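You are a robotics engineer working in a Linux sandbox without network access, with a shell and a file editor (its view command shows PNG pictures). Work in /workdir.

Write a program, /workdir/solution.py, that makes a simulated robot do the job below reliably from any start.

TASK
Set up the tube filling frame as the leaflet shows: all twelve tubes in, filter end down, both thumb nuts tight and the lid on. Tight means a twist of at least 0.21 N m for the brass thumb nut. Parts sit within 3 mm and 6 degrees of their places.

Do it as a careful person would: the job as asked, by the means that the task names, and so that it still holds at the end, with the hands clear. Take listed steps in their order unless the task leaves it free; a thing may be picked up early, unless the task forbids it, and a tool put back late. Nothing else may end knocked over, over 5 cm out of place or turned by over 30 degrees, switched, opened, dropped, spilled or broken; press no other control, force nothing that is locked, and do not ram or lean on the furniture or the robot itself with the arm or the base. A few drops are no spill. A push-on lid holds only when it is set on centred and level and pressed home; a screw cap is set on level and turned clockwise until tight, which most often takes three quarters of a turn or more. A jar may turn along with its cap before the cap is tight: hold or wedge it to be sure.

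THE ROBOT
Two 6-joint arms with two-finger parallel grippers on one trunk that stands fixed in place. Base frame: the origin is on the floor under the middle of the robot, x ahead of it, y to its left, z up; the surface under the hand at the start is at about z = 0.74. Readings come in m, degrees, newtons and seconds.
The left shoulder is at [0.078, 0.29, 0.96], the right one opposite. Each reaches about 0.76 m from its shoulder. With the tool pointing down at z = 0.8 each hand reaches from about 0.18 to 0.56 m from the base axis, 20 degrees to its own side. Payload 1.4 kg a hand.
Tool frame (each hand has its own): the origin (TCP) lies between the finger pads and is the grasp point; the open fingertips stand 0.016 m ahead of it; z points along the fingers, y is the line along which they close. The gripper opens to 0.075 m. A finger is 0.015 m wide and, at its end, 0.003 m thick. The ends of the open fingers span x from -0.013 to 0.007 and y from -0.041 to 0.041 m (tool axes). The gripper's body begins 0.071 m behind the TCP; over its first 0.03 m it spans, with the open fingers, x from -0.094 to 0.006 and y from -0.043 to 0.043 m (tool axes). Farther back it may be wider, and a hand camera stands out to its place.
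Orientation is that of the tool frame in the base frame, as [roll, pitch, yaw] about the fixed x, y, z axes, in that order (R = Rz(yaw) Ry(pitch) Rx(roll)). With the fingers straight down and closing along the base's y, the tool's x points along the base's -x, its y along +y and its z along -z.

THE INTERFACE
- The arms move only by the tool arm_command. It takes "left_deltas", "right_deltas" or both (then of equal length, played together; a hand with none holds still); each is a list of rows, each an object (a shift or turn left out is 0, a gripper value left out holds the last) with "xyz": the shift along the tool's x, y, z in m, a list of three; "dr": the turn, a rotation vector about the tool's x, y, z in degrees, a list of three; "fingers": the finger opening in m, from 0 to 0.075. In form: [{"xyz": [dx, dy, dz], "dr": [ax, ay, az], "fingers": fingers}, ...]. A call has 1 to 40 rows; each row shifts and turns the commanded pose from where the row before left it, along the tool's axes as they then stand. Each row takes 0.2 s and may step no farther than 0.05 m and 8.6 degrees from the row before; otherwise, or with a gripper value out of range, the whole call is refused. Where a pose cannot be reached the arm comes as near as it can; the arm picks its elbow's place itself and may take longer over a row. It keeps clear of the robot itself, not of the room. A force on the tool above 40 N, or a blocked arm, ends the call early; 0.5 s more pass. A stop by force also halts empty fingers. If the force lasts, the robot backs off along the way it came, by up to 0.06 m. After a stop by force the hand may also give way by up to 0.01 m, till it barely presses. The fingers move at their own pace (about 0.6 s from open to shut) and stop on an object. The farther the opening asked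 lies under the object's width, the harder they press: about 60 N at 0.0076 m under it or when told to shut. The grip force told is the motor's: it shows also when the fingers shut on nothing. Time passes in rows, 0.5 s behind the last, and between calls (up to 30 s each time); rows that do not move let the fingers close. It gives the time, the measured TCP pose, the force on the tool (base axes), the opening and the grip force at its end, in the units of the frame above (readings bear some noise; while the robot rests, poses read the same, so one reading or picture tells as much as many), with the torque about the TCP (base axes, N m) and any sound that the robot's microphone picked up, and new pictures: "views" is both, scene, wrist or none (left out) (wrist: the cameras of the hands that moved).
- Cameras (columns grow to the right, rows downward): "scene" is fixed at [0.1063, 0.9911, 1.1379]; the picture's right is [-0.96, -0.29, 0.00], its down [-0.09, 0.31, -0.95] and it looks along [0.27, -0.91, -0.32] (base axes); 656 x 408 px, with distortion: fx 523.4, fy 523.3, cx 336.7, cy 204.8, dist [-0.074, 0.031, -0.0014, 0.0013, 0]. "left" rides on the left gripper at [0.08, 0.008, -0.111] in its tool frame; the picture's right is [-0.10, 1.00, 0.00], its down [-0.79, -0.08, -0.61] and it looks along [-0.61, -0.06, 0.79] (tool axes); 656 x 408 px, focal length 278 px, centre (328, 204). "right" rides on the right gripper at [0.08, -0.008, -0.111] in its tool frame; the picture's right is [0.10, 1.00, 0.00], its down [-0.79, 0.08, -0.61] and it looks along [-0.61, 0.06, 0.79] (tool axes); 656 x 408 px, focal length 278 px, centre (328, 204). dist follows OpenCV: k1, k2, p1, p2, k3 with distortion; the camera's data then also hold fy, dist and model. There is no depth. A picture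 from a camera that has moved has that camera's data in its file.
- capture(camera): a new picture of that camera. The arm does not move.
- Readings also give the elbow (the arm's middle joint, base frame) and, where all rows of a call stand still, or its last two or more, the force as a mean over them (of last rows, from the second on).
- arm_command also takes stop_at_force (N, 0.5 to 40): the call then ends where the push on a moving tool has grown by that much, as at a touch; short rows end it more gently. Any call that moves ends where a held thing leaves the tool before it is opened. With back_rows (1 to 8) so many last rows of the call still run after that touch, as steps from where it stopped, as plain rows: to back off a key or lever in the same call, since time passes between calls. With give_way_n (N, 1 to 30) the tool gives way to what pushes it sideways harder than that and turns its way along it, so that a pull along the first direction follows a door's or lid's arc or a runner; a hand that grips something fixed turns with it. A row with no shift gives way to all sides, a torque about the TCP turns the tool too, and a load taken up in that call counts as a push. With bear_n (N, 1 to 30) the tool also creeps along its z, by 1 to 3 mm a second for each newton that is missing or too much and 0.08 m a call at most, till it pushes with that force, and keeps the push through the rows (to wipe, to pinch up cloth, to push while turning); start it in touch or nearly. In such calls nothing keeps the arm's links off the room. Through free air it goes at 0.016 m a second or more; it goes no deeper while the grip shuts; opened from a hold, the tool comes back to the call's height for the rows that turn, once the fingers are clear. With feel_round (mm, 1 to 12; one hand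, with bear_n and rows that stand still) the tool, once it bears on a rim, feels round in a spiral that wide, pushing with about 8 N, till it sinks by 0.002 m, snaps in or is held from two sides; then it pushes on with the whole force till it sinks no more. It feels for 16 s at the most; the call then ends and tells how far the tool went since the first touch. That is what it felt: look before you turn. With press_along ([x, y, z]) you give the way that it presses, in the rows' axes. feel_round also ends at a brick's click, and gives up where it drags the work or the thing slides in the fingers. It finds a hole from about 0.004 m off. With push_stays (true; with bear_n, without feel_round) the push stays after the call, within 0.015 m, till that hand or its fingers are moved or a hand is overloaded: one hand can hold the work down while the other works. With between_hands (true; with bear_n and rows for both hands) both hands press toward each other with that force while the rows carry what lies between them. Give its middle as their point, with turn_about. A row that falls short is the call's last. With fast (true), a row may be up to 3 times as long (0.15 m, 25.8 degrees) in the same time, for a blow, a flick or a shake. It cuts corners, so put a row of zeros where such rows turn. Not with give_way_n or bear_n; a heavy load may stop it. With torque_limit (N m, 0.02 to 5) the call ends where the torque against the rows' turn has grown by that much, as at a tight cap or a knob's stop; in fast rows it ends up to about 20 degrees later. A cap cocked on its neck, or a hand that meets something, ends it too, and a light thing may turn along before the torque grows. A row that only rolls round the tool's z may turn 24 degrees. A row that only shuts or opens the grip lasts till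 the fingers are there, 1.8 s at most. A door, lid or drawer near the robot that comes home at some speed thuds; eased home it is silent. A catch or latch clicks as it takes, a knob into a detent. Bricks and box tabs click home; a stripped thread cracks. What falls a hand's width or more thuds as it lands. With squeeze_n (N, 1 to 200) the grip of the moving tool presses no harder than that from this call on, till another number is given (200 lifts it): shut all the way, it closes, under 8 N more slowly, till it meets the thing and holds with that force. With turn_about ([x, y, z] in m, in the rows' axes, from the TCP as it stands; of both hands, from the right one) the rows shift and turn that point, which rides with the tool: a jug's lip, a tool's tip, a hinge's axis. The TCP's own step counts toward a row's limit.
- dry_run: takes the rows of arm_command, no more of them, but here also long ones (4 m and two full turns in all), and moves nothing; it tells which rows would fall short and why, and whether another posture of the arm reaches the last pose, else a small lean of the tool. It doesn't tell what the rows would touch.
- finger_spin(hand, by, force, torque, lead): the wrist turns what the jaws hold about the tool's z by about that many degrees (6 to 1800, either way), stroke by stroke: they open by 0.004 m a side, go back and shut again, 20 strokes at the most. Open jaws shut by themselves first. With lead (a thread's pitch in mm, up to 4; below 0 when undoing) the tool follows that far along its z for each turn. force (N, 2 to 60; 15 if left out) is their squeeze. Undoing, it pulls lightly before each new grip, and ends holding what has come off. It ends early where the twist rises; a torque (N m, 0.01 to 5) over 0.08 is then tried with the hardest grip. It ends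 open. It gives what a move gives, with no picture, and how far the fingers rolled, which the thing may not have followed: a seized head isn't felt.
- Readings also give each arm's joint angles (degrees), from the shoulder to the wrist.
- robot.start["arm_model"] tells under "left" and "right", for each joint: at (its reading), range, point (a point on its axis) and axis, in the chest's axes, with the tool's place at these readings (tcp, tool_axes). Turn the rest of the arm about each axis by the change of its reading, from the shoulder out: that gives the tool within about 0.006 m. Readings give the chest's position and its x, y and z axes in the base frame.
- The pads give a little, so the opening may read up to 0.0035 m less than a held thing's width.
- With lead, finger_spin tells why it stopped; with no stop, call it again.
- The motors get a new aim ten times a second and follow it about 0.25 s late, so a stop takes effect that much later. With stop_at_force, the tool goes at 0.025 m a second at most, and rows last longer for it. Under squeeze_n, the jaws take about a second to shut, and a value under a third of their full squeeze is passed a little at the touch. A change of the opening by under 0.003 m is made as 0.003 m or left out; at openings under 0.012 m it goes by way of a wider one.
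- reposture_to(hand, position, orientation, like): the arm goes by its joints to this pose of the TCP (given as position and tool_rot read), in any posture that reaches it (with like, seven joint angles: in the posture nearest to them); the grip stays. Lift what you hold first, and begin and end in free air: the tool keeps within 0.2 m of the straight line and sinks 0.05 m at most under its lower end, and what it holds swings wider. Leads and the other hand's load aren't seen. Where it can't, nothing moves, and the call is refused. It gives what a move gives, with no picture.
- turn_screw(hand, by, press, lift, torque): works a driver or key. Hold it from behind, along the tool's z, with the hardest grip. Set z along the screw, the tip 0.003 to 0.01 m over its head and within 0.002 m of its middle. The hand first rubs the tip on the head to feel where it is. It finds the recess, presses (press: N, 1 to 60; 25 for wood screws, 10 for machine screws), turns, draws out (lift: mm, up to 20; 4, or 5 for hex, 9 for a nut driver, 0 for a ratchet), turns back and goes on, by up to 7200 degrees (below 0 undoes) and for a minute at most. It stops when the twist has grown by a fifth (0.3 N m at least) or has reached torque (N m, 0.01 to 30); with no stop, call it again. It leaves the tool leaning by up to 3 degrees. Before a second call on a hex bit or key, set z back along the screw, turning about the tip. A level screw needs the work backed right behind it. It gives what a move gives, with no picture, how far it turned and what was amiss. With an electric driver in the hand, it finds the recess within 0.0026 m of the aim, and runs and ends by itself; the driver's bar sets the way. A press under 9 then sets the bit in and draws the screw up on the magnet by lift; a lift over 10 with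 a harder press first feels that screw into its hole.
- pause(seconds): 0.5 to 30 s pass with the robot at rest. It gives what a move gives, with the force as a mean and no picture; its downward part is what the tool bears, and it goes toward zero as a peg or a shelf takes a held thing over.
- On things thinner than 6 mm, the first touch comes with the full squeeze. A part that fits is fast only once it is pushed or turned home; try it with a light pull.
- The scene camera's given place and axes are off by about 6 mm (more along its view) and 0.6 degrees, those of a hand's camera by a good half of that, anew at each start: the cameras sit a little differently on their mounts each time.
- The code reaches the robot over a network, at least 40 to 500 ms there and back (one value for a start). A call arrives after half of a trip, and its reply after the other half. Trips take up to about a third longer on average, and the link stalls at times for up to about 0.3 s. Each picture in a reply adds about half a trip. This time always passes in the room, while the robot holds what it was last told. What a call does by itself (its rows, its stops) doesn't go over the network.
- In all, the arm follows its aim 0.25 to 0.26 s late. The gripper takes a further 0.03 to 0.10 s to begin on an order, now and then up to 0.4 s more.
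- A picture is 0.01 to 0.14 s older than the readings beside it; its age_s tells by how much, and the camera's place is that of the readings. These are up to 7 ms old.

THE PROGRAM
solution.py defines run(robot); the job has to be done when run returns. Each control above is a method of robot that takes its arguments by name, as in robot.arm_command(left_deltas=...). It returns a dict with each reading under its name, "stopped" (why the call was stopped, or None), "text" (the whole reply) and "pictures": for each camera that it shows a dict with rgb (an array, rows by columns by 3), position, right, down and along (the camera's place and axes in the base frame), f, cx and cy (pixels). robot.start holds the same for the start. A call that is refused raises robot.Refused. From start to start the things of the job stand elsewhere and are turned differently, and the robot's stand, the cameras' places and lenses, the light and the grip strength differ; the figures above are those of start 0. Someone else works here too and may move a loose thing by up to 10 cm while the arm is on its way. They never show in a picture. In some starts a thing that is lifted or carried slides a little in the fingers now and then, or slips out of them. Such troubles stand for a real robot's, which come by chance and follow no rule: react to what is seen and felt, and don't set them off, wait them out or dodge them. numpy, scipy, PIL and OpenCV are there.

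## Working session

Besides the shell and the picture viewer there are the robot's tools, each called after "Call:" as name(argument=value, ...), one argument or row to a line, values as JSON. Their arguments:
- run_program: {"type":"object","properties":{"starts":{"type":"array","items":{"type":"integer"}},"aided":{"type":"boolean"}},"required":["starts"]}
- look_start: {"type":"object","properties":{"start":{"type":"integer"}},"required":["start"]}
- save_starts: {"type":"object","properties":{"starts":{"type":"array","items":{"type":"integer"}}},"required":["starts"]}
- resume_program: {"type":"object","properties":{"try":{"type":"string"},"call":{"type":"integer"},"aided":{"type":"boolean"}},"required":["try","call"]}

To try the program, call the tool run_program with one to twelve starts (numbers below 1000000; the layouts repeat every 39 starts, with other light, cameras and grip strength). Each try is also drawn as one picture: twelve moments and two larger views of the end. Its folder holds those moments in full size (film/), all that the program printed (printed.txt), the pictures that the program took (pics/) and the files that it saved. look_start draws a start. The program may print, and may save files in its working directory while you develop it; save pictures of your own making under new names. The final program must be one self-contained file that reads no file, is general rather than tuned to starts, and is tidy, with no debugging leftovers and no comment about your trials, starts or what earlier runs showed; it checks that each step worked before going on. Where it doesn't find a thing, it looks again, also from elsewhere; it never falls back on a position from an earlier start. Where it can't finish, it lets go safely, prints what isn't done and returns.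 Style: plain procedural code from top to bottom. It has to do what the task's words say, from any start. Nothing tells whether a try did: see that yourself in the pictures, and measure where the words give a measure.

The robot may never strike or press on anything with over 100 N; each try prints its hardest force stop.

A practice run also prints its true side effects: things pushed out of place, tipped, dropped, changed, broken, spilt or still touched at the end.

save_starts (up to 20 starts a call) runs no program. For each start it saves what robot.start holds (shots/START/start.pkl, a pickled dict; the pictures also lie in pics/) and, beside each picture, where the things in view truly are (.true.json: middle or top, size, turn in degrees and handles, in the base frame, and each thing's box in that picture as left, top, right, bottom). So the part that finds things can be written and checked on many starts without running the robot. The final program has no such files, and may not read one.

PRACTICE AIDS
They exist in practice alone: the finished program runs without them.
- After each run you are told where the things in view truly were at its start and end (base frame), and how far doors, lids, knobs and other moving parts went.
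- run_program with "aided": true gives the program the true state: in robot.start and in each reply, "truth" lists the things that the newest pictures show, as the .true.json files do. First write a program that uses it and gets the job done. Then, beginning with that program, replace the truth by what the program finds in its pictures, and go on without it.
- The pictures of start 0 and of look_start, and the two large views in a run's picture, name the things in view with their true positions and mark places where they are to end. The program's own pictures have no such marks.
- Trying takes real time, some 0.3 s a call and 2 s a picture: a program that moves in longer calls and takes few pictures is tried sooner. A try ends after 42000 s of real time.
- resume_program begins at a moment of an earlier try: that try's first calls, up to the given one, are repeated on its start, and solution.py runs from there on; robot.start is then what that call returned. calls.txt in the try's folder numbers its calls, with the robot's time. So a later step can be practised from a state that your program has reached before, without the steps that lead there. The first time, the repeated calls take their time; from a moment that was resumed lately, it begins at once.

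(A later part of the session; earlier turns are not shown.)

```bash
cd /workdir; cat src/b_see.py
```

```text
# ---------------------------------------------------------------- shapes of the hand and the arm

# z, front edge, back edge and thickness of a finger
FINGER = np.array([(16, 7, -5, 1.4), (-12, 8, -32, 5.9), (-20, 8, -40, 8.7), (-38, 8, -60, 16.2), (-52, 8, -94, 21.9),
                   (-64, 8, -94, 25)])
# opposite corners of the body, its motor, the wrist, the camera's stalk and the camera
HAND_BOXES = (((-96, -45, -85), (6, 45, -62)), ((-94, -22, -107), (-73, 22, -85)), ((-73, -29, -150), (-15, 29, -85)),
              ((-15, -18, -130), (76, 18, -114)), ((76, -20, -132), (100, 20, -108)))
# link, centre and radius of balls that cover the arm up to the wrist
ARM_BALLS = ([(1, (0, 0, z), 50) for z in (90, 180, 264)] + [(2, (-60, 0, z), 42) for z in (20, 75, 130, 185)]
             + [(3, (0, 0, 0), 42), (3, (0, 0, 74), 38), (3, (-40, 0, 74), 36), (3, (-70, 0, 74), 36)])


def corners(low, high):
    return np.array(list(itertools.product(*zip(low, high))), float)


def hand_pieces(opening):
    """The corners of the hand's convex pieces in the tool frame."""
    pieces = [corners(*box) for box in HAND_BOXES]
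    for side, i in itertools.product((-1, 1), range(len(FINGER) - 1)):
        pieces.append(np.array([(x, side * (opening / 2 + y), z) for z, front, back, thickness in FINGER[i:i + 2]
                                for x in (front, back) for y in (0, thickness)]))
    return np.array(pieces)


def arm_balls(hand, angles):
    frames = link_frames(hand, angles)
    return np.stack([apply(frames[link], centre) for link, centre, _ in ARM_BALLS], -2)


# ---------------------------------------------------------------- pictures


def ramp(values, low, high):
    return np.clip((values - low) / (high - low), 0, 1)


def colour_maps(hand, rgb):
    """How well each pixel fits each colour, judged against the wood of the table."""
    logs = np.log(cv2.GaussianBlur(rgb, (0, 0), 0.7) + 8)
    tones = np.stack([logs[..., 0] - logs[..., 1], logs[..., 1] - logs[..., 2], logs[..., 1]], -1)
    few = tones[::3, ::3].reshape(-1, 3)
    for window in (0.11, 0.07, 0.05):
        wood = (abs(few[:, :2] - S["wood"][hand][:2]).max(1) < window) & (few[:, 2] > 4.2)
        if wood.mean() > 0.03:
            S["wood"][hand] = np.median(few[wood], 0)
    red, yellow, light = np.moveaxis(tones - S["wood"][hand].astype(np.float32), -1, 0)
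    blue, cold = ramp(-yellow, 0.38, 0.5), ramp(-red - yellow, 0.16, 0.34)
    glare = ramp(yellow - red, 0.04, 0.16) * ramp(light, 0.2, 0.35)
    brass = np.maximum(ramp(yellow, 0.16, 0.42), glare)
    return np.array([ramp(np.hypot(red, 0.75 * yellow), 0.17, 0.09) * ramp(light, -1.0, -0.7), blue,
                     ramp(red - yellow, 0.25, 0.55), brass, brass * ramp(light, -0.3, 0.05),
                     ramp(red + yellow, 0.1, 0.5), cold * (1 - blue) * ramp(light, -0.65, -0.3),
                     cold * (1 - blue) * ramp(light, -0.9, -0.5),
                     ramp(-light, 0.3, 0.7) * (1 - blue) * ramp(red, 0.25, 0.1), ramp(light, -1.2, 0.8),
                     np.zeros_like(red)], np.float32)


def project(view, points):
    """Pixels of points given in the camera's frame."""
    return view["focal"] * points[..., :2] / np.maximum(points[..., 2:], 5) + view["centre"]


def robot_mask(view):
    """The pixels that the robot hides, and the picture's border."""
    mask = np.ones(view["rgb"].shape[:2], np.uint8)
    mask[4:-4, 4:-4] = 0
    to_camera = inverse(true_camera(view)[0])
    for hand in SIDE:
        pieces = apply(to_camera @ tool(hand), hand_pieces(S["opening"][hand]))
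        for piece in pieces[pieces[..., 2].min(1) > 15]:
            outline = cv2.convexHull(project(view, piece).round().astype(np.int32))
            cv2.fillConvexPoly(mask, outline, 1)
            cv2.polylines(mask, [outline], True, 1, 7)
    other = OTHER[view["hand"]]
    for centre, (_, _, radius) in zip(apply(to_camera, arm_balls(other, S["joints"][other])), ARM_BALLS):
        if centre[2] > 2 * radius:
            cv2.circle(mask, project(view, centre).astype(int), int(view["focal"] * radius / centre[2]), 1, -1)
    return mask > 0


def make_view(hand, picture):
    rgb = picture["rgb"].astype(np.float32)
    view = dict(hand=hand, joints=S["joints"][hand], rgb=rgb, maps=colour_maps(hand, rgb), focal=picture["f"],
                centre=np.array([picture["cx"], picture["cy"]]) - 0.5)
    view["mask"] = robot_mask(view)
    note_camera(view)
    return view


def note_camera(view):
    view["camera"], view["play"] = true_camera(view)[0], S["arms"][ARM_SLOT[view["hand"]]][PLAY].copy()


def pixel_index(view, pixels):
    rows, columns = view["mask"].shape
    return (pixels[..., 1] + 0.5).astype(int).clip(0, rows - 1), (pixels[..., 0] + 0.5).astype(int).clip(0, columns - 1)


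def edge_table(part):
    """Rows of point, tangent, the two faces' normals, outward direction, colour, solid, edge number and spacing."""
    rows, up, number = [], np.array([0.0, 0, 1]), itertools.count()

    def add(points, tangent, first, second, outward, colour, solid):
        columns = [np.broadcast_to(v, points.shape) for v in (points, tangent, first, second, outward)]
        tail = (colour, solid, next(number), length(points[1] - points[0]))
        rows.append(np.c_[np.hstack(columns), np.tile(tail, (len(points), 1))])

    def circle(count):
        angles = np.arange(count) * 2 * np.pi / count
        return np.c_[np.cos(angles), np.sin(angles), np.zeros(count)]

    for solid, (form, colour, x, y, half_x, half_y, bottom, top) in enumerate(SOLIDS[part]):
        centre, half = np.array([x, y, (bottom + top) / 2]), np.array([half_x, half_y, (top - bottom) / 2])
        if form == "rod":
            rim = circle(28 if half_x > 6 else 16)
            for end in (up, -up):
                add(centre + (rim + end) * half, np.cross(up, rim), end, rim, end + rim, colour, solid)
            continue
        for axis, a, b in itertools.product(range(3), (-1, 1), (-1, 1)):
            along, first, second = np.eye(3)[axis], a * np.eye(3)[(axis + 1) % 3], b * np.eye(3)[(axis + 2) % 3]
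            count = int(half[axis] / 2.8)
            outer = form != "wall" or (first + second)[:2] @ (x, y) > 0
            if count > 1 and outer and (form == "box" or (first + second)[2] > 0):
                steps = (np.arange(count)[:, None] + 0.5) * 2 / count - 1
                faces = (first, second, first + second) if form == "box" else (up, 0, first + second - up)
                add(centre + (first + second + steps * along) * half, along, *faces, colour, solid)
    for x, y, radius, z in HOLES.get(part, ()):
        add((x, y, z) + radius * circle(16), np.cross(up, circle(16)), up, 0, -circle(16), ANY if radius > 6 else LIGHT, 0)
    return np.vstack(rows)


def face_table(part):
    """Ten planes round each solid, a little wider than it is."""
    angles = np.arange(8) * np.pi / 4
    normals = np.r_[np.c_[np.cos(angles), np.sin(angles), np.zeros(8)], [(0, 0, 1), (0, 0, -1)]]
    offsets = []
    for form, _, x, y, half_x, half_y, bottom, top in SOLIDS[part]:
        width = np.full(8, half_x) if form == "rod" else abs(normals[:8, :2]) @ (half_x, half_y)
        offsets.append(np.r_[width + 1.2 + normals[:8, :2] @ (x, y), top, -bottom])
    return normals, np.array(offsets)


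EDGES = {part: edge_table(part) for part in SOLIDS}
FACES = {part: face_table(part) for part in SOLIDS}


def occluders(camera):
    """The faces of all solids in the camera's frame, and whose they are."""
    normals, offsets, owners = [np.zeros((0, 10, 3))], [np.zeros((0, 10))], []
    for name in S["pose"]:
        pose = inverse(camera) @ where(name)
        turned, distances = FACES[kind(name)][0] @ pose[:3, :3].T, FACES[kind(name)][1]
        normals.append(np.broadcast_to(turned, distances.shape + (3,)))
        offsets.append(distances + turned @ pose[:3, 3])
        owners += [10 * PARTS.index(name) + solid for solid in range(len(distances))]
    return np.concatenate(normals), np.concatenate(offsets), np.array(owners, int)


def hidden(blockers, points, owners):
    normals, offsets, others = blockers
    slopes = normals @ points.T
    crossings = offsets[..., None] / np.where(abs(slopes) < 1e-9, 1e-9, slopes)
    enter = np.where(slopes < 0, crossings, 0).max(1)
    leave = np.where(slopes > 0, crossings, np.inf).min(1)
    return ((enter < leave) & (enter < 1 - 1.5 / length(points)) & (others[:, None] != owners)).any(0)


def edge_rows(name, eye):
    """The rows of the edge table that show from a point, and the flanks of round solids; for a hand, its fingers."""
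    if name in SIDE:
        zs = np.arange(10.0, -50, -1.5)
        ys = S["opening"][name] / 2 + np.interp(-zs, -FINGER[:, 0], FINGER[:, 3])
        return np.array([(8, side * y, z, 0, side * rise, -1.5, *[0, side, 0] * 3, BLACK, 0, side * (9 - z // 20), 1.5)
                         for y, z, rise in zip(ys, zs, np.gradient(ys)) for side in (-1, 1)])
    table = EDGES[kind(name)].copy()
    if name == "pad" and S["parent"][name] in SIDE:
        table[:, 1] *= S["opening"][S["parent"][name]] / 56
    if S["parent"][name] is not None:
        table[table[:, 15] == PALE, 15] = PAPER
    if name == "tray":
        table = table[(table[:, 15] != ANY) | (length(eye - table[:, :3]) < 200)]
    rays = unit(eye - table[:, :3])
    rows = [table[((rays * table[:, 6:9]).sum(1) > 0.08) != ((rays * table[:, 9:12]).sum(1) > 0.08)]]
    for solid, (form, colour, x, y, radius, _, bottom, top) in enumerate(SOLIDS[kind(name)]):
        offset = eye[:2] - (x, y)
        if form == "rod" and length(offset) > radius + 25:
            zs = np.arange(bottom + 3, top - 1, 4)
            for side in (-1, 1):
                angle = np.arctan2(offset[1], offset[0]) + side * np.arccos(radius / length(offset))
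                out = (np.cos(angle), np.sin(angle), 0)
                row = np.tile((x + radius * out[0], y + radius * out[1], 0, 0, 0, 1, *out * 3, colour, solid,
                               40 + 2 * solid + (side > 0), 0), (len(zs), 1))
                row[:, 2], row[:, 18] = zs, 4 * np.cos(np.arctan2(eye[2] - zs, length(offset)))
                rows.append(row)
    return np.vstack(rows)


def outline(view, name, pose, blockers):
    """The visible edge points of a part whose pose is given in the camera's frame."""
    eye = inverse(pose)[:3, 3]
    table = edge_rows(name, eye)
    points = apply(pose, table[:, :3])
    if name not in SIDE:
        seen = (points[:, 2] > 45) & ~view["mask"][pixel_index(view, project(view, points))]
        seen[seen] = ~hidden(blockers, points[seen], 10 * PARTS.index(name) + table[seen, 16])
        table, points = table[seen], points[seen]
    planes = np.cross(table[:, 3:6], table[:, :3] - eye)
    planes *= np.sign((planes * table[:, 12:15]).sum(1))[:, None]
    normals = planes @ pose[:2, :3].T
    scale = view["focal"] / points[:, 2]
    slopes = planes * (scale / (length(normals) + 1e-9))[:, None]
    return dict(local=table[:, :3], points=points, pixels=project(view, points), normals=unit(normals), scale=scale,
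                slopes=np.c_[np.cross(table[:, :3], slopes), slopes], colour=table[:, 15].astype(int),
                edge=table[:, 17].astype(int), weight=np.minimum(1, table[:, 18] * scale / 3))


def sample(image, pixels):
    pixels = pixels.astype(np.float32)
    return cv2.remap(image, pixels[..., 0], pixels[..., 1], cv2.INTER_CUBIC, borderMode=cv2.BORDER_REPLICATE)


def find_edges(view, line, reach):
    """How far along its normal each edge point has a step from its colour, and whether it has one."""
    steps = np.arange(-reach - 2, reach + 2.01, 0.5)
    pixels = line["pixels"][:, None] + steps[:, None] * line["normals"][:, None]
    along = line["normals"][:, None, ::-1] * (-0.8, 0.8)
    profile = np.mean([sample(view["rgb"], pixels + k * along) for k in (-1, 0, 1)], 0).clip(0, 255)
    linear = (profile / 255) ** 2.2
    slope = length(linear[:, 4:-2] - linear[:, 2:-4])
    contrast = length(profile[:, 6:-2] - profile[:, 2:-6])
    colour = view["maps"][(line["colour"][:, None], *pixel_index(view, pixels))]
    fall = np.where(line["colour"][:, None] == ANY, 0.3, colour[:, :-8] - colour[:, 8:])
    fall = np.maximum(fall, 0.15 * colour[:, :-8] * (line["colour"][:, None] == PAPER))
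    peak = (slope[:, 1:-1] >= slope[:, 2:]) & (slope[:, 1:-1] > slope[:, :-2]) & (contrast > 10) & (fall > 0.05)
    score = peak * np.minimum(contrast, 60) * np.minimum(fall, 0.5) * np.exp(-(steps[4:-4] / reach) ** 2)
    rows, best = np.arange(len(score)), score.argmax(1)
    before, middle, after = (slope[rows, best + k] for k in range(3))
    offsets = steps[4:-4][best] + 0.25 * (before - after) / np.minimum(before - 2 * middle + after, -1e-9)
    found = score.max(1) > 0
    return np.where(found, offsets, 0), found


def relative(view, name):
    """A part's pose in the camera's frame, and how that depends on the filter's state."""
    camera, camera_jacobian = true_camera(view)
    pose, jacobian = where_with_jacobian(name)
    return inverse(camera) @ pose, adjoint(inverse(pose)) @ (jacobian - camera_jacobian)


def coarse_step(view, lines, pose, covariance):
    """The likely shift of a part that lays its outlines best on its colours."""
    line = {key: np.concatenate([each[key] for each in lines]) for key in ("points", "normals", "colour")}
    chosen = np.flatnonzero(line["colour"] != ANY)
    chosen = chosen[::max(1, len(chosen) // 110)]
    if len(chosen) < 6:
        return np.zeros(6)
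    points, normals, colour = (line[key][chosen] for key in ("points", "normals", "colour"))
    local = apply(inverse(pose), points)
    motions = np.array([np.cross(axis, local) for axis in np.eye(3)] + [axis + 0 * local for axis in np.eye(3)])
    values, vectors = np.linalg.eigh(covariance)
    factor = vectors * np.sqrt(np.maximum(values, 0))
    motions = (factor.T @ (motions @ pose[:3, :3].T).reshape(6, -1)).astype(np.float32)
    random = np.random.default_rng(0)
    tries = np.r_[np.zeros((1, 6)), random.normal(size=(1500, 6)) * 1.2]
    for width in (0.5, 0.35, 0.22, 0.14, 0.09, 0.05, 0.03):
        pixels = project(view, points + (tries.astype(np.float32) @ motions).reshape(len(tries), -1, 3))
        inside, outside = (view["maps"][(colour, *pixel_index(view, pixels + k * normals))] for k in (-1.6, 1.6))
        score = np.where(colour == LIGHT, 0.3 + 1.5 * (inside - outside), inside * (1 - 0.7 * outside))
        score = np.where(view["mask"][pixel_index(view, pixels)], 0.35, score).mean(1) - 0.004 * (tries ** 2).sum(1)
        best = tries[np.argsort(-score)[:12]]
        tries = np.r_[best, np.repeat(best, 25, 0) + random.normal(size=(300, 6)) * width]
    return factor @ best[0]


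def match(view, name, pose, covariance, step, blockers, reaches):
    """Lay a part's edges on those in the picture. Gives its shift, what that tells, and the share that fits."""
    for reach in reaches:
        line = outline(view, name, pose @ to_pose(step), blockers)
        if line["weight"].sum() < 5:
            return step, None, 0.0
        offsets, found = find_edges(view, line, reach)
        found &= (line["colour"] != ANY) | (reach < 5)
        slopes, errors, start = line["slopes"], offsets, step
        members = line["edge"] == np.unique(line["edge"])[:, None]
        firmness = 1 / (0.2 ** 2 + (0.15 * line["scale"].mean()) ** 2)
        for tolerance in (reach / 2, reach / 3, reach / 4):
            weights = found * line["weight"] / 0.4 ** 2 / (1 + (errors / tolerance) ** 2) ** 2
            sums = (members * weights) @ slopes
            weighted = slopes.T * weights - (sums.T / (members @ weights + firmness)) @ (members * weights)
            information = weighted @ slopes
            step = covariance @ np.linalg.solve(np.eye(6) + information @ covariance,
                                                weighted @ (offsets + slopes @ start))
            errors = offsets - slopes @ (step - start)
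    return step, information, fitting_share(line, found & (abs(errors) < 1.0))


def fitting_share(line, fitting):
    """The share of a part's edges that fit; low also where those fail that hold it against one way of sliding."""
    weights = line["weight"] * np.where(line["colour"] == ANY, 0.5, 1)
    slopes = line["slopes"][:, 2:5] * (1 / 80, 1, 1) / line["scale"][:, None]
    kept, whole = (2 * np.eye(3) + (slopes.T * each) @ slopes for each in (weights * fitting, weights))
    return min(weights @ fitting / weights.sum(), 1.6 * np.linalg.eigvals(np.linalg.solve(whole, kept)).real.min())


def fit(view, name, needed=0.6, search=False):
    """Correct the filter by one part in one picture. Gives the share of its edges that fit, None if it is hidden."""
    camera = true_camera(view)[0]
    pose, jacobian = relative(view, name)
    covariance = jacobian @ S["cov"] @ jacobian.T
    blockers = occluders(camera)
    line = outline(view, name, pose, blockers)
    if line["weight"].sum() < 7:
        return None
    step, reaches = np.zeros(6), (3.5, 2.5, 2)
    if name in SIDE:
        reaches = (18, 12, 7, 4, 2.5)
    elif search or np.percentile(((line["slopes"] @ covariance) * line["slopes"]).sum(1), 80) > 1.6 ** 2:
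        lines = [outline(view, each, inverse(camera) @ where(each), blockers) for each in family(name)]
        step, reaches = coarse_step(view, lines, pose, covariance), (6, 5, 4, 3, 2)
        blockers = occluders(camera @ pose @ inverse(pose @ to_pose(step)))
    step, information, share = match(view, name, pose, covariance, step, blockers, reaches)
    precision = np.linalg.inv(covariance + 1e-12 * np.eye(6))
    if share < needed or step @ precision @ step > 40:
        return min(share, needed - 0.01)
    cross = S["cov"] @ jacobian.T
    shrink(cross, covariance, information)
    goal = pose @ to_pose(step)
    for _ in range(1 if length(step[3:]) < 2 else 3):
        correct(cross @ precision @ to_step(inverse(relative(view, name)[0]) @ goal))
    S["fits"][id(view), name] = (goal, information, precision @ step)
    return share


def shrink(cross, covariance, information):
    S["cov"] -= cross @ np.linalg.solve(np.eye(6) + information @ covariance, information) @ cross.T
    S["cov"] = (S["cov"] + S["cov"].T) / 2


def revisit(view):
    """Give the filter the play that the arm had in an earlier picture."""
    age_filter(view["hand"], np.inf)
    S["arms"][ARM_SLOT[view["hand"]]][PLAY] = view["play"]


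def solve_afresh(views, prior, play):
    """Run the filter anew over the fits made so far, about its present estimate, to rid it of early mistakes."""
    S["cov"][:] = 0
    S["cov"][:60, :60] = prior["cov"][:60, :60]
    for name in children(None):
        pose = where(name)
        set_pose(name, None, flat(pose[0, 3], pose[1, 3], heading(pose)), on_table(10, 30))
        for child in children(name):
            loosen(child, spread((0.3, 0.3, 1), 0.3))
    change = np.r_[prior["arms"] - S["arms"], np.zeros(6 * len(PARTS))]
    for view in views:
        slot = np.arange(60)[ARM_SLOT[view["hand"]]][PLAY]
        S["arms"][slot] = change[slot] = S["cov"][slot] = S["cov"][:, slot] = 0
        S["cov"][slot, slot] = (play * PLAY_SPREAD) ** 2
        for name in PARTS:
            if (id(view), name) in S["fits"]:
                goal, information, pull = S["fits"][id(view), name]
                pose, jacobian = relative(view, name)
                cross = S["cov"] @ jacobian.T
                miss = pull + information @ (to_step(inverse(pose) @ goal) - jacobian @ change)
                change += cross @ np.linalg.solve(np.eye(6) + information @ jacobian @ cross, miss)
                shrink(cross, jacobian @ cross, information)
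    correct(change)


def remember():
    return {key: S[key].copy() for key in ("arms", "cov", "pose", "parent", "fits")}


def probes(name, rest):
    """Points on a resting part's colour, and points round it (x, y, outward x and y, near and far height)."""
    _, colour, x, y, half_x, half_y, bottom, top = SOLIDS[kind(name)][0]
    box = apply(rest, corners((x - half_x, y - half_y, bottom), (x + half_x, y + half_y, top)))
    (x, y, _), half, top = box.mean(0), np.ptp(box, axis=0) / 2, box[:, 2].max()
    xs, ys = (np.linspace(-1, 1, 2 + int(h / 12)) * max(0.62 * h, h - 6) if h > 5 else [0] for h in half[:2])
    inside = [(x + u, y + v, top - 1) for u in xs for v in ys]
    if half[2] > 20:
        inside += [(x, y, z) for z in np.linspace(5, top - 12, 6)]
    around = [(x + u, y + k * (half[1] + 7), 0, k, 0, top) for u in xs for k in (-1, 1)]
    around += [(x + k * (half[0] + 7), y + v, k, 0, 0, top) for v in ys for k in (-1, 1)]
    return colour, np.array(inside), np.array(around)


def tube_probes(places, gaps):
    return (PALE, np.array([(x, y, z) for x, y in places for z in (45, 70, 98)]),
            np.array([(x, y, 0, 0, 60, 60) for x, y in gaps]))


def known_pixels(view, skip):
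    """The pixels that the robot or parts other than these hide."""
    mask = view["mask"].astype(np.uint8)
    to_camera = inverse(true_camera(view)[0])
    for name in S["pose"]:
        for _, _, x, y, half_x, half_y, bottom, top in SOLIDS[kind(name)] if name not in skip else ():
            box = corners((x - half_x, y - half_y, bottom), (x + half_x, y + half_y, top))
            box = apply(to_camera @ where(name), box)
            if box[:, 2].min() > 20:
                hull = cv2.convexHull(project(view, box).round().astype(np.int32))
                cv2.fillConvexPoly(mask, hull, 1)
                cv2.polylines(mask, [hull], True, 1, 2)
    return mask > 0


def colour_score(views, masks, tries, colour, inside, around, wood_share=0.0):
    """How well parts at these places (x, y, yaw) agree with the colours of the pictures."""
    poses, sums = flat(*tries.T).astype(np.float32), np.zeros((4, len(tries)))
    backs = inverse(poses)
    for view, mask in zip(views, masks):
        seen_from = inverse(view["camera"]).astype(np.float32) @ poses
        facing = ((apply(backs, view["camera"][:3, 3])[:, None, :2] - around[:, :2]) * around[:, 2:4]).sum(2) > 0
        ring = np.dstack([np.tile(around[:, :2], (len(tries), 1, 1)), np.where(facing, around[:, 4], around[:, 5])])
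        on, off = (pixel_index(view, project(view, apply(seen_from, points))) for points in (inside, ring))
        clear = (1 - view["maps"][colour][off]) * (1 - wood_share + wood_share * view["maps"][WOOD][off])
        weight = np.minimum(1, 400 / length(seen_from[:, :3, 3])) ** 3
        sums += weight * np.array([(view["maps"][colour][on] * ~mask[on]).mean(1), (~mask[on]).mean(1),
                                   (clear * ~mask[off]).mean(1), (~mask[off]).mean(1)])
    return sums[0] / (sums[1] + 0.4 * np.maximum(1 - sums[1], 0.3)) * (sums[2] + 0.06) / (sums[3] + 0.1)


def candidates(views, name, rest, near, radius):
    """Likely poses of a part on the table by its colour, best first. The rack is known by its tubes."""
    if name == "rack":
        places = np.array([S["pose"][tube][:2, 3] for tube in children(name)])
        pattern = tube_probes(places, [(x, y) for x in (-112, -96, -64, -32, 0, 32, 64, 96, 112) for y in (-18, 18)])
    else:
        pattern = probes(name, rest) + (0.6,)
    masks, spots = [known_pixels(view, family(name)) for view in views], []
    for view, mask in zip(views, masks):
        camera, (rows, columns) = view["camera"], np.nonzero((view["maps"][pattern[0]] > 0.6) & ~mask)
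        rays = np.c_[(np.c_[columns, rows] - view["centre"]) / view["focal"], np.ones(len(rows))] @ camera[:3, :3].T
        hits = camera[:2, 3] + rays[:, :2] * (camera[2, 3] - pattern[1][:, 2].mean()) / np.maximum(-rays[:, 2:], 1e-3)
        spots.append(hits[(length(hits - near) < radius) & (length(hits - camera[:2, 3]) < 2.2 * camera[2, 3])])
    spots = np.vstack(spots)
    if S["inland"] is not None:
        spots = spots[S["inland"][cells(spots)] > (0 if name == "rack" else -35)]
    spots = np.unique((spots / 4).round() @ (1, 1j)) * 4
    if len(spots) < 4:
        return []
    random = np.random.default_rng(0)
    spots = np.c_[spots.real, spots.imag, np.zeros(len(spots))]
    if name == "rack":
        single = tube_probes([(0, 0)], [(-11, 0), (11, 0), (0, -11), (0, 11)])
        spots = spots[np.argsort(-colour_score(views, masks, spots, *single))[:80]]
    tries = spots[random.integers(len(spots), size=8000)] + random.uniform(-np.pi, np.pi, (8000, 1)) * (0, 0, 1)
    if name == "rack":
        tries[:, :2] = (flat(*tries.T) @ shift(*-places[random.integers(len(places), size=8000)].T))[:, :2, 3]
    for width in (12, 8, 5, 3, 2, 1, 0):
        score = colour_score(views, masks, tries, *pattern)
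        order, best = np.argsort(-score), []
        while len(order) and len(best) < 8:
            best.append(order[0])
            order = order[length(tries[order, :2] - tries[order[0], :2]) > 25]
        result = [flat(*tries[i]) @ rest for i in best if score[i] > max(0.35, 0.8 * score.max())]
        noise = random.normal(size=(60 * len(best), 3)) * (width, width, width / 70)
        tries = np.r_[tries[best], np.repeat(tries[best], 60, 0) + noise]
    return result[:3]


def detect(views, name, rest=np.eye(4), near=(520, 50), radius=720):
    """Search pictures for a part that rests on the table, and take it into the filter."""
    best = (0, remember())
    if name == "rack" and name not in S["pose"]:
        set_pose(name, None, flat(-2000, 0), on_table(1, 1))
        for tube, (x, y) in zip(TUBES, RACK_HOLES):
            set_pose(tube, name, where(name) @ shift(x, y, 6), spread((0.3, 0.3, 1), 0.3))
    prepared = remember()
    for pose in candidates(views, name, rest, near, radius):
        set_pose(name, None, pose, on_table(3, 6))
        nearest = sorted(views, key=lambda view: length(view["camera"][:3, 3] - pose[:3, 3]))
        shares = []
        for view in nearest:
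            if len(views) > 1:
                revisit(view)
            shares += [fit(view, member, 0.45 if member == "rack" else 0.62) for member in family(name)]
        share = np.mean([each for each in shares if each is not None] or [0])
        if share > max(best[0], 0.78 if len(views) == 1 and name != "rack" else 0.55):
            best = (share, remember())
        S.update({key: value.copy() for key, value in prepared.items()})
    S.update(best[1])
    return best[0]
```

```bash
cd /workdir; cat src/c_space.py src/d_move.py
```

```text
# ---------------------------------------------------------------- free space

CELL, GRID_CORNER, GRID_SHAPE = 2.0, np.array([-100.0, -800.0]), (550, 850)
GRID = np.dstack([*(GRID_CORNER[:, None, None] + CELL * np.indices(GRID_SHAPE)), np.zeros(GRID_SHAPE)])
# margins sideways and upward: for grasps, for narrow ways, for wide ways, and round the centres of the arm's balls
MARGINS = ((4, 0.9), (12, 12), (24, 25), (56, 55))
SMALL_PARTS_TOP = 60
HAND_BALLS = np.array([(-44, 0, -120, 45), (-45, 0, -60, 68), (-12, 0, -10, 45), (45, 0, -120, 25), (88, 0, -120, 25)])
BALL_RADII = np.r_[[radius for _, _, radius in ARM_BALLS], HAND_BALLS[:, 3]]


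def cells(points):
    index = ((points[..., :2] - GRID_CORNER) / CELL + 0.5).astype(int)
    return index[..., 0].clip(0, GRID_SHAPE[0] - 1), index[..., 1].clip(0, GRID_SHAPE[1] - 1)


def distance_from(mask):
    return CELL * cv2.distanceTransform((~mask).astype(np.uint8), cv2.DIST_L2, 5)


def lattice(low, high, spacing):
    """Points on the faces of a box."""
    axes = [np.linspace(a, b, int(np.ceil((b - a) / spacing)) + 1) for a, b in zip(low, high)]
    points = np.stack(np.meshgrid(*axes), -1).reshape(-1, 3)
    return points[((points == low) | (points == high)).any(1)]


def solid_points(solid):
    form, _, x, y, half_x, half_y, bottom, top = solid
    if form != "rod":
        return lattice((x - half_x, y - half_y, bottom), (x + half_x, y + half_y, top), 14)
    return np.array([(x + half_x * np.cos(a), y + half_y * np.sin(a), z) for a in np.arange(12) * np.pi / 6
                     for z in np.linspace(bottom, top, 4)])


PART_POINTS = {part: [solid_points(solid) for solid in solids] for part, solids in SOLIDS.items()}
BODY_POINTS = np.vstack([lattice(low, high, 11) for low, high in HAND_BOXES])
FINGER_POINTS = np.array([(x, y, z) for z in (16, 12, 8, 3, -2, -8, -14, -21, -29, -37, -45, -53, -61)
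                          for front, back, thickness in [[np.interp(-z, -FINGER[:, 0], row) for row in FINGER.T[1:]]]
                          for x in np.linspace(back, front, 2 + int((front - back) / 9)) for y in (0, thickness)])


def hand_points(opening):
    finger = FINGER_POINTS + (0, opening / 2, 0)
    return np.vstack([finger, finger * (1, -1, 1), BODY_POINTS])


def part_points(name):
    """Points on a part and on all that it carries, in its own frame."""
    return np.vstack(PART_POINTS[kind(name)] + [apply(S["pose"][child], part_points(child)) for child in children(name)])


def carrier(name):
    """The hand that carries a part, or None."""
    return name if name is None or name in SIDE else carrier(S["parent"][name])


def part_heights(names):
    heights = np.zeros(GRID_SHAPE, np.float32)
    shapes = [apply(where(name), points) for name in names for points in PART_POINTS[kind(name)]]
    for points in sorted(shapes, key=lambda shape: shape[:, 2].max()):
        hull = cv2.convexHull(((points[:, :2] - GRID_CORNER)[:, ::-1] * 16 / CELL).round().astype(np.int32))
        cv2.fillConvexPoly(heights, hull, float(points[:, 2].max()), shift=4)
    return heights


def standing(skip=()):
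    return [name for name in S["pose"] if carrier(name) is None and name not in skip]


def with_robot(heights):
    x, y = GRID[..., 0], GRID[..., 1]
    return np.where(x > 170, heights, np.where((x < 100) & (abs(y) < 70), 900, 150)).astype(np.float32)


def map_table(views):
    """Find the bare table by its wood. What stands behind it is taken to be tall, the more so the farther back."""
    votes, chances = np.zeros((2,) + GRID_SHAPE)
    for view in views:
        points = apply(inverse(view["camera"]), GRID)
        index = pixel_index(view, project(view, points))
        seen = (points[..., 2] > 50) & (length(points) < 2.8 * view["camera"][2, 3]) & ~known_pixels(view, ())[index]
        votes += seen & (view["maps"][WOOD][index] > 0.6)
        chances += seen
    wood = (votes > 0.3 * chances) | (distance_from(part_heights(standing()) > 0) < 12)
    wood = distance_from(distance_from(distance_from(wood) > 3) > 12) < 9
    contours = cv2.findContours(wood.astype(np.uint8), cv2.RETR_EXTERNAL, cv2.CHAIN_APPROX_NONE)[0]
    bare = cv2.fillPoly(np.zeros(GRID_SHAPE, np.uint8), [max(contours, key=cv2.contourArea)], 1) > 0
    behind = ~bare & (bare.cumsum(0) > 0)
    aside = ~bare.any(0)
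    heights = np.where(behind, np.minimum(100 + 2.5 * distance_from(~behind), 300), 110 * aside)
    S.update(ground=with_robot(heights), inland=distance_from(~bare) - distance_from(bare), chances=chances)


def obstacles(skip=()):
    """For each margin, the height that a point has to keep."""
    heights, maps, reached = np.maximum(S["ground"], part_heights(standing(skip))), [], 0
    disc = np.hypot(*np.indices((5, 5)) - 2) < 2.3
    for sideways, upward in MARGINS:
        heights, reached = cv2.dilate(heights, disc.astype(np.uint8), iterations=(sideways - reached) // 4), sideways
        maps.append(np.maximum(heights, SMALL_PARTS_TOP * (sideways == 24)) + upward)
    return maps


def balls(hand, angles):
    centres = [arm_balls(hand, angles), apply(link_frames(hand, angles)[6], HAND_BALLS[:, :3])]
    return apply(stand_error(hand), np.concatenate(centres, -2))


def tool_poses(hand, angles):
    return stand_error(hand) @ link_frames(hand, angles)[6]


def angles_now(hand):
    return true_joints(hand, tool(hand))


def crowding(hand, angles, points, maps, level):
    """For rows of joint angles, how many of these tool points and of the arm's balls come too near to things."""
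    places = apply(tool_poses(hand, angles).astype(np.float32), points)
    centres = balls(hand, angles)[:, :len(ARM_BALLS)]
    lower = np.where((points[:, 2] < -10) & (level == 0), 4, 0)
    at_shoulder = (length(places[..., :2] - SHOULDER[hand][:2, 3]) < 95) & (places[..., 2] < 290)
    return ((at_shoulder | (places[..., 2] - lower < maps[level][cells(places)])).sum(1)
            + (centres[..., 2] < maps[3][cells(centres)]).sum(1))


def arm_gap(hand, angles):
    """For rows of joint angles, the gap to the other arm and to what that carries."""
    other = OTHER[hand]
    held = [apply(where(name), part_points(name)[::9]) for name in children(other)]
    centres = np.vstack([balls(other, angles_now(other))] + held)
    radii = np.r_[BALL_RADII, np.zeros(len(centres) - len(BALL_RADII))]
    return (length(balls(hand, angles)[:, :, None] - centres) - BALL_RADII[:, None] - radii).min((1, 2))


def line(start, end, step=3 * DEG):
    return np.linspace(start, end, 2 + int(abs(end - start).max() / step))


def straight(hand, start, end):
    """Joint angles along a straight way of the tool."""
    step = to_step(inverse(start) @ end)
    count = 2 + int(length(step[3:]) / 8 + length(step[:3]) / (3 * DEG))
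    return true_joints(hand, np.array([start @ to_pose(share * step) for share in np.linspace(0, 1, count)]))


def way_out(hand, pose, points, maps, level):
    """The way from a pose up into free air, as joint angles. Where it has to, it bends toward the shoulder."""
    rises, inward = np.arange(0, 240, 8), unit(SHOULDER[hand][:2, 3] - pose[:2, 3])
    room = min(0, joint_room(hand, true_joints(hand, pose)))
    bends = ((0, 0), (0.25, 40), (0.25, 16), (0.7, 40), (0.7, 16), (1.5, 40), (0.7, 0))
    for least_room, (slope, knee) in itertools.product((room - 0.2 * DEG, room - 2.5 * DEG), bends):
        angles = true_joints(hand, shift(*np.outer(inward, slope * np.maximum(rises - knee, 0)), rises) @ pose)
        angles = angles[np.cumprod(joint_room(hand, angles) > least_room) > 0]
        free = np.flatnonzero(crowding(hand, angles, points, maps, level) == 0)
        if len(free) and not (slope and crowding(hand, angles[1 + knee // 8:free[0] + 1], points, maps, 0).any()):
            return angles[:free[0] + 1]
    return None


def connect(hand, start, end, points, maps, level):
    """Legs in joint space from one free posture to another, found by growing a random tree from each."""
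    least_gap = min(60, *arm_gap(hand, np.array([start, end])) - 1)

    def free(first, second):
        angles = line(first, second, 2 * DEG)
        return all((crowding(hand, some, points, maps, level) == 0).all() and (arm_gap(hand, some) > least_gap).all()
                   for some in (angles[::-5], angles))

    def nearest(tree, angles):
        return tree[length((np.array([way[-1] for way in tree]) - angles) * (1, 1, 1, 0.6, 0.5, 0.3)).argmin()]

    trees, random = ([[start]], [[end]]), np.random.default_rng(0)
    way = [start, end] if free(start, end) else None
    for attempt in range(0 if way else 900):
        target = start + random.uniform(-0.2, 1.2) * (end - start) + random.normal((0, -0.4, 0, 0, 0, 0), 0.3)
        target[3] = np.pi - random.uniform(-10, 55) * DEG - target[1] - target[2]
        branch = nearest(trees[attempt % 2], target)
        target = branch[-1] + (target - branch[-1]) * min(1, random.uniform(0.1, 0.9) / length(target - branch[-1]))
        if joint_room(hand, target) > 0 and free(branch[-1], target):
            trees[attempt % 2].append(branch + [target])
            other = nearest(trees[1 - attempt % 2], target)
            if free(target, other[-1]):
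                way = (branch + [target] + other[::-1])[::-1 if attempt % 2 else 1]
                break
    legs = []
    while way and len(way) > 1:
        last = next((i for i in range(len(way) - 1, 1, -1) if free(way[0], way[i])), 1)
        legs, way = legs + [line(way[0], way[last])], way[last:]
    return legs


def ways(hand, poses, opening):
    """For wide margins and then for narrow ones: the ways out of these poses, with what is needed to join them."""
    maps = obstacles()
    points = np.vstack([hand_points(opening)] + [apply(S["pose"][name], part_points(name)) for name in children(hand)])
    for level in (2, 1):
        legs = [way_out(hand, pose, points, maps, level) for pose in poses]
        if all(leg is not None for leg in legs):
            yield legs, (points, maps, level)


def above(hand, pose, opening):
    """The nearest pose in free air over this one."""
    for (leg,), _ in ways(hand, [pose], opening):
        return tool_poses(hand, leg[-1])
    raise RuntimeError(f"no free air over the {hand} hand's goal")


def route(hand, goal, opening):
    """Legs in joint space that take the hand and its load out, across and down to a pose."""
    for (out, back), space in ways(hand, (tool(hand), goal), opening):
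        across = connect(hand, out[-1], back[-1], *space)
        if across:
            return [out] + across + [back[::-1]]
    raise RuntimeError(f"no free way for the {hand} hand")


# ---------------------------------------------------------------- moving

FRICTION = np.array([0.03, 0.22, 0.1, 0.4, 0.36, 0.45]) * DEG
STIFFNESS = np.array([80, 80, 80, 10, 10, 10])
ELBOW_SCATTER = 0.22 * DEG


def pointing(x, y, z, yaw, tilt=0, lean=0):
    """A tool pose with the fingers down, tilted away from the camera and leaning toward one finger (degrees)."""
    return shift(x, y, z) @ turn(2, yaw * DEG) @ turn(1, (180 - tilt) * DEG) @ turn(0, lean * DEG)


def command(hand, aims, fingers=None, look=False, **options):
    """Send rows that lead the commanded pose through these joint readings."""
    for start in range(0, len(aims), 40):
        poses = link_frames(hand, np.vstack([S["aim"][hand], aims[start:start + 40]]))[6]
        steps = [to_step(step) for step in inverse(poses[:-1]) @ poses[1:]]
        rows = [dict(xyz=(step[3:] / 1000).round(7).tolist(), dr=(step[:3] / DEG).round(5).tolist()) for step in steps]
        if fingers is not None and start == 0:
            rows[0]["fingers"] = fingers / 1000
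        views = "wrist" if look and start + 40 >= len(aims) else "none"
        reply = S["robot"].arm_command(**{hand + "_deltas": rows}, views=views, **options)
        note_readings(reply)
        S["aim"][hand] = aims[start:start + 40][-1]
        if reply["stopped"] or "out of reach" in reply["text"]:
            S["aim"][hand], S["slack"][hand], S["bias"][hand] = S["joints"][hand], np.zeros(6), np.zeros(6)
            raise RuntimeError(reply["stopped"] or "out of reach")
    return picture(hand, reply["pictures"]) if look else None


def picture(hand, pictures=()):
    if hand not in pictures:
        pictures = S["robot"].capture(camera=hand)["pictures"]
    return make_view(hand, pictures[hand])


def set_fingers(hand, opening, rows=2, look=False, **options):
    return command(hand, np.tile(S["aim"][hand], (rows, 1)), opening, look, **options)


def timed(hand, leg, speed):
    """One posture for each row of a leg, easing in and out."""
    poses = link_frames(hand, leg)[6]
    turns = np.arccos((((poses[1:, :3, :3] * poses[:-1, :3, :3]).sum((1, 2)) - 1) / 2).clip(-1, 1))
    gaps = np.maximum(length(np.diff(poses[:, :3, 3], axis=0)) / speed, turns / (min(7.5, 0.4 * speed) * DEG))
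    gaps = np.maximum(gaps, abs(np.diff(leg, axis=0)).max(1) / (8 * DEG))
    progress = np.r_[0, np.cumsum(gaps + 1e-9)]
    for count in itertools.count(1):
        paces = np.minimum(1, np.minimum(np.arange(count) + 1, count - np.arange(count)) / 3)
        if paces.sum() >= progress[-1]:
            marks = np.cumsum(paces) / paces.sum() * progress[-1]
            return np.array([np.interp(marks, progress, column) for column in leg.T]).T


def drive(hand, readings, bias=None, rest=1, **options):
    """Move through joint readings, the first being the present ones, aiming ahead of the joints' friction.

    The aim keeps its present offset from the readings, unless another is given for the end.
    """
    offset, slack, aims = S["aim"][hand] - S["slack"][hand] - readings[0], S["slack"][hand], []
    offsets = np.linspace(offset, offset if bias is None else bias, len(readings))
    for before, after, offset in zip(readings, readings[1:], offsets[1:]):
        slack = np.where(abs(after - before) > 0.01 * DEG, FRICTION * np.sign(after - before), slack)
        aims.append(after + offset + slack)
    S["slack"][hand] = slack
    return command(hand, np.array(aims + aims[-1:] * rest), **options)


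def droop(hand, joints):
    """How far the aim has to lie beyond these readings to bear the hand's load."""
    return -gravity_torques(hand, joints, loads(hand)) / STIFFNESS


def learn_bias(hand):
    """At rest in free air, note how far the readings stay behind the aim."""
    lag = S["aim"][hand] - S["slack"][hand] - S["joints"][hand] - droop(hand, S["joints"][hand])
    S["bias"][hand] = (S["bias"][hand] + lag.clip(-3 * DEG, 3 * DEG)) / 2


def follow(hand, legs, speeds=40, afresh=False, **options):
    """Move along legs of true joint angles at so many mm a row. Afresh, the aim sheds what a touch has added."""
    angles = np.vstack([legs[0][:1]] + [timed(hand, *each) for each in zip(legs, np.broadcast_to(speeds, len(legs)))])
    if joint_room(hand, angles).min() < min(-4 * DEG, joint_room(hand, angles[0]) - 3 * DEG):
        raise RuntimeError(f"the {hand} arm can't reach there")
    readings = np.array([readings_at(hand, each) for each in angles])
    return drive(hand, readings, S["bias"][hand] + droop(hand, readings[-1]) if afresh else None, **options)


def slide(hand, goal, speed=12, **options):
    """Move the tool straight to a pose."""
    return follow(hand, [straight(hand, tool(hand), goal)], speed, **options)


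def travel(hand, goal, opening=None, look=False):
    """Move the tool to a pose by a free way, slowly near things. The fingers change their opening only in free air."""
    legs = route(hand, goal, S["opening"][hand] if opening is None else max(opening, S["opening"][hand]))
    legs = [(leg, speed) for leg, speed in zip(legs, [24] + [30 if children(hand) else 42] * (len(legs) - 2) + [16])
            if abs(leg[-1] - leg[0]).max() > 0.02 * DEG]
    if opening is not None and abs(opening - S["opening"][hand]) > 2 and len(legs) > 1:
        follow(hand, *zip(legs.pop(0)), rest=0)
    if not legs:
        return set_fingers(hand, opening, look=look)
    view = follow(hand, *zip(*legs), True, rest=2, fingers=opening, look=look)
    learn_bias(hand)
    return view


def levers(hand, point):
    """How a point of the tool moves with each joint."""
    pose, jacobian = true_tool(hand, S["joints"][hand])
    twists = jacobian[:, ARM_SLOT[hand]][:, OFFSET]
    return np.cross(twists[:3].T, apply(pose, point)).T + twists[3:]


def bear(hand, force, point=(0, 0, 0)):
    """Stay in place and push with a force in N, by aiming as far beyond as the soft joints give."""
    joints = S["joints"][hand]
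    bias = S["bias"][hand] + droop(hand, joints) + force @ levers(hand, point) / 1000 / STIFFNESS
    drive(hand, np.tile(joints, (6, 1)), bias)


def creep(hand, point, miss):
    """Shift a point of the tool a little, sparing the sticky wrist joints."""
    change = np.pad(np.linalg.solve(levers(hand, point)[:, :3], miss), (0, 3))
    if not abs(change).max() < 15 * DEG:
        raise RuntimeError(f"the {hand} hand is far from its aim")
    drive(hand, S["joints"][hand] + np.linspace(0, change, 2 + int(length(miss) / 4)), rest=0)


def settle(hand, goal, point=(0, 0, 0), within=1.0, turned=1.5):
    """Correct the tool till a point of it is where the goal has it. Gives whether it was there already.

    The elbow comes to rest somewhere else after every move, so its share of the miss is only partly made up for.
    """
    for attempt in range(5):
        miss, scatter = apply(goal, point) - apply(tool(hand), point), ELBOW_SCATTER * levers(hand, point)[:, 2]
        weighted = np.linalg.solve(within ** 2 * np.diag([1, 1, 4]) + np.outer(scatter, scatter), miss)
        if length(to_step(inverse(tool(hand)) @ goal)[:3]) > turned * DEG and attempt < 3:
            slide(hand, goal, 4, rest=2)
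        elif miss @ weighted > 1:
            creep(hand, point, 0.9 * miss - 0.35 * scatter * (scatter @ weighted))
        else:
            return attempt == 0
    return False


def park(hand):
    goal = pointing(230, 440 * SIDE[hand], 270, 35 * SIDE[hand])
    if length(tool(hand)[:3, 3] - goal[:3, 3]) > 40:
        travel(hand, goal)


# ---------------------------------------------------------------- looking

# x, y, z, yaw, tilt and lean of the left hand; the right one mirrors them
SURVEY = ((290, 130, 245, -5, 0, 0), (440, 110, 215, -20, 18, 0), (480, 330, 215, -70, 15, -12),
          (520, 380, 215, 15, 22, 0), (340, 230, 215, 60, 0, 10), (280, 440, 235, -10, -6, 0))


def fit_all(view):
    return {name: fit(view, name) for name in list(S["pose"])}


def missing():
    return [name for name in PARTS[:10] if name not in S["pose"]]


def survey():
    """Look over the table with both hands, find all parts and learn the errors of the arms."""
    S["ground"] = with_robot(160)
    for hand in SIDE:
        fit(make_view(hand, S["robot"].start["pictures"][hand]), hand)
    for hand in SIDE:
        fit(set_fingers(hand, 0, 5, look=True, squeeze_n=10), hand)
    prior, views = remember(), []
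    park("right")
    for hand, side in SIDE.items():
        for x, y, z, yaw, tilt, lean in SURVEY[::side]:
            views.append(travel(hand, pointing(x, side * y, z, side * yaw, tilt, side * lean), look=True))
        park(hand)
    for number, play in enumerate((8, 4, 1, 1)):
        S["fits"].clear()
        for view in views:
            age_filter(view["hand"], np.inf, play)
            fit_all(view)
            for name in missing():
                if name in ("block", "pad", "lid", "base") and number < 3:
                    note_camera(view)
                    detect([view], name)
            note_camera(view)
        if number == 2:
            map_table(views)
            for name in missing():
                detect(views, name)
        else:
            solve_afresh(views, prior, max(1, play / 2))
    map_table(views)
```

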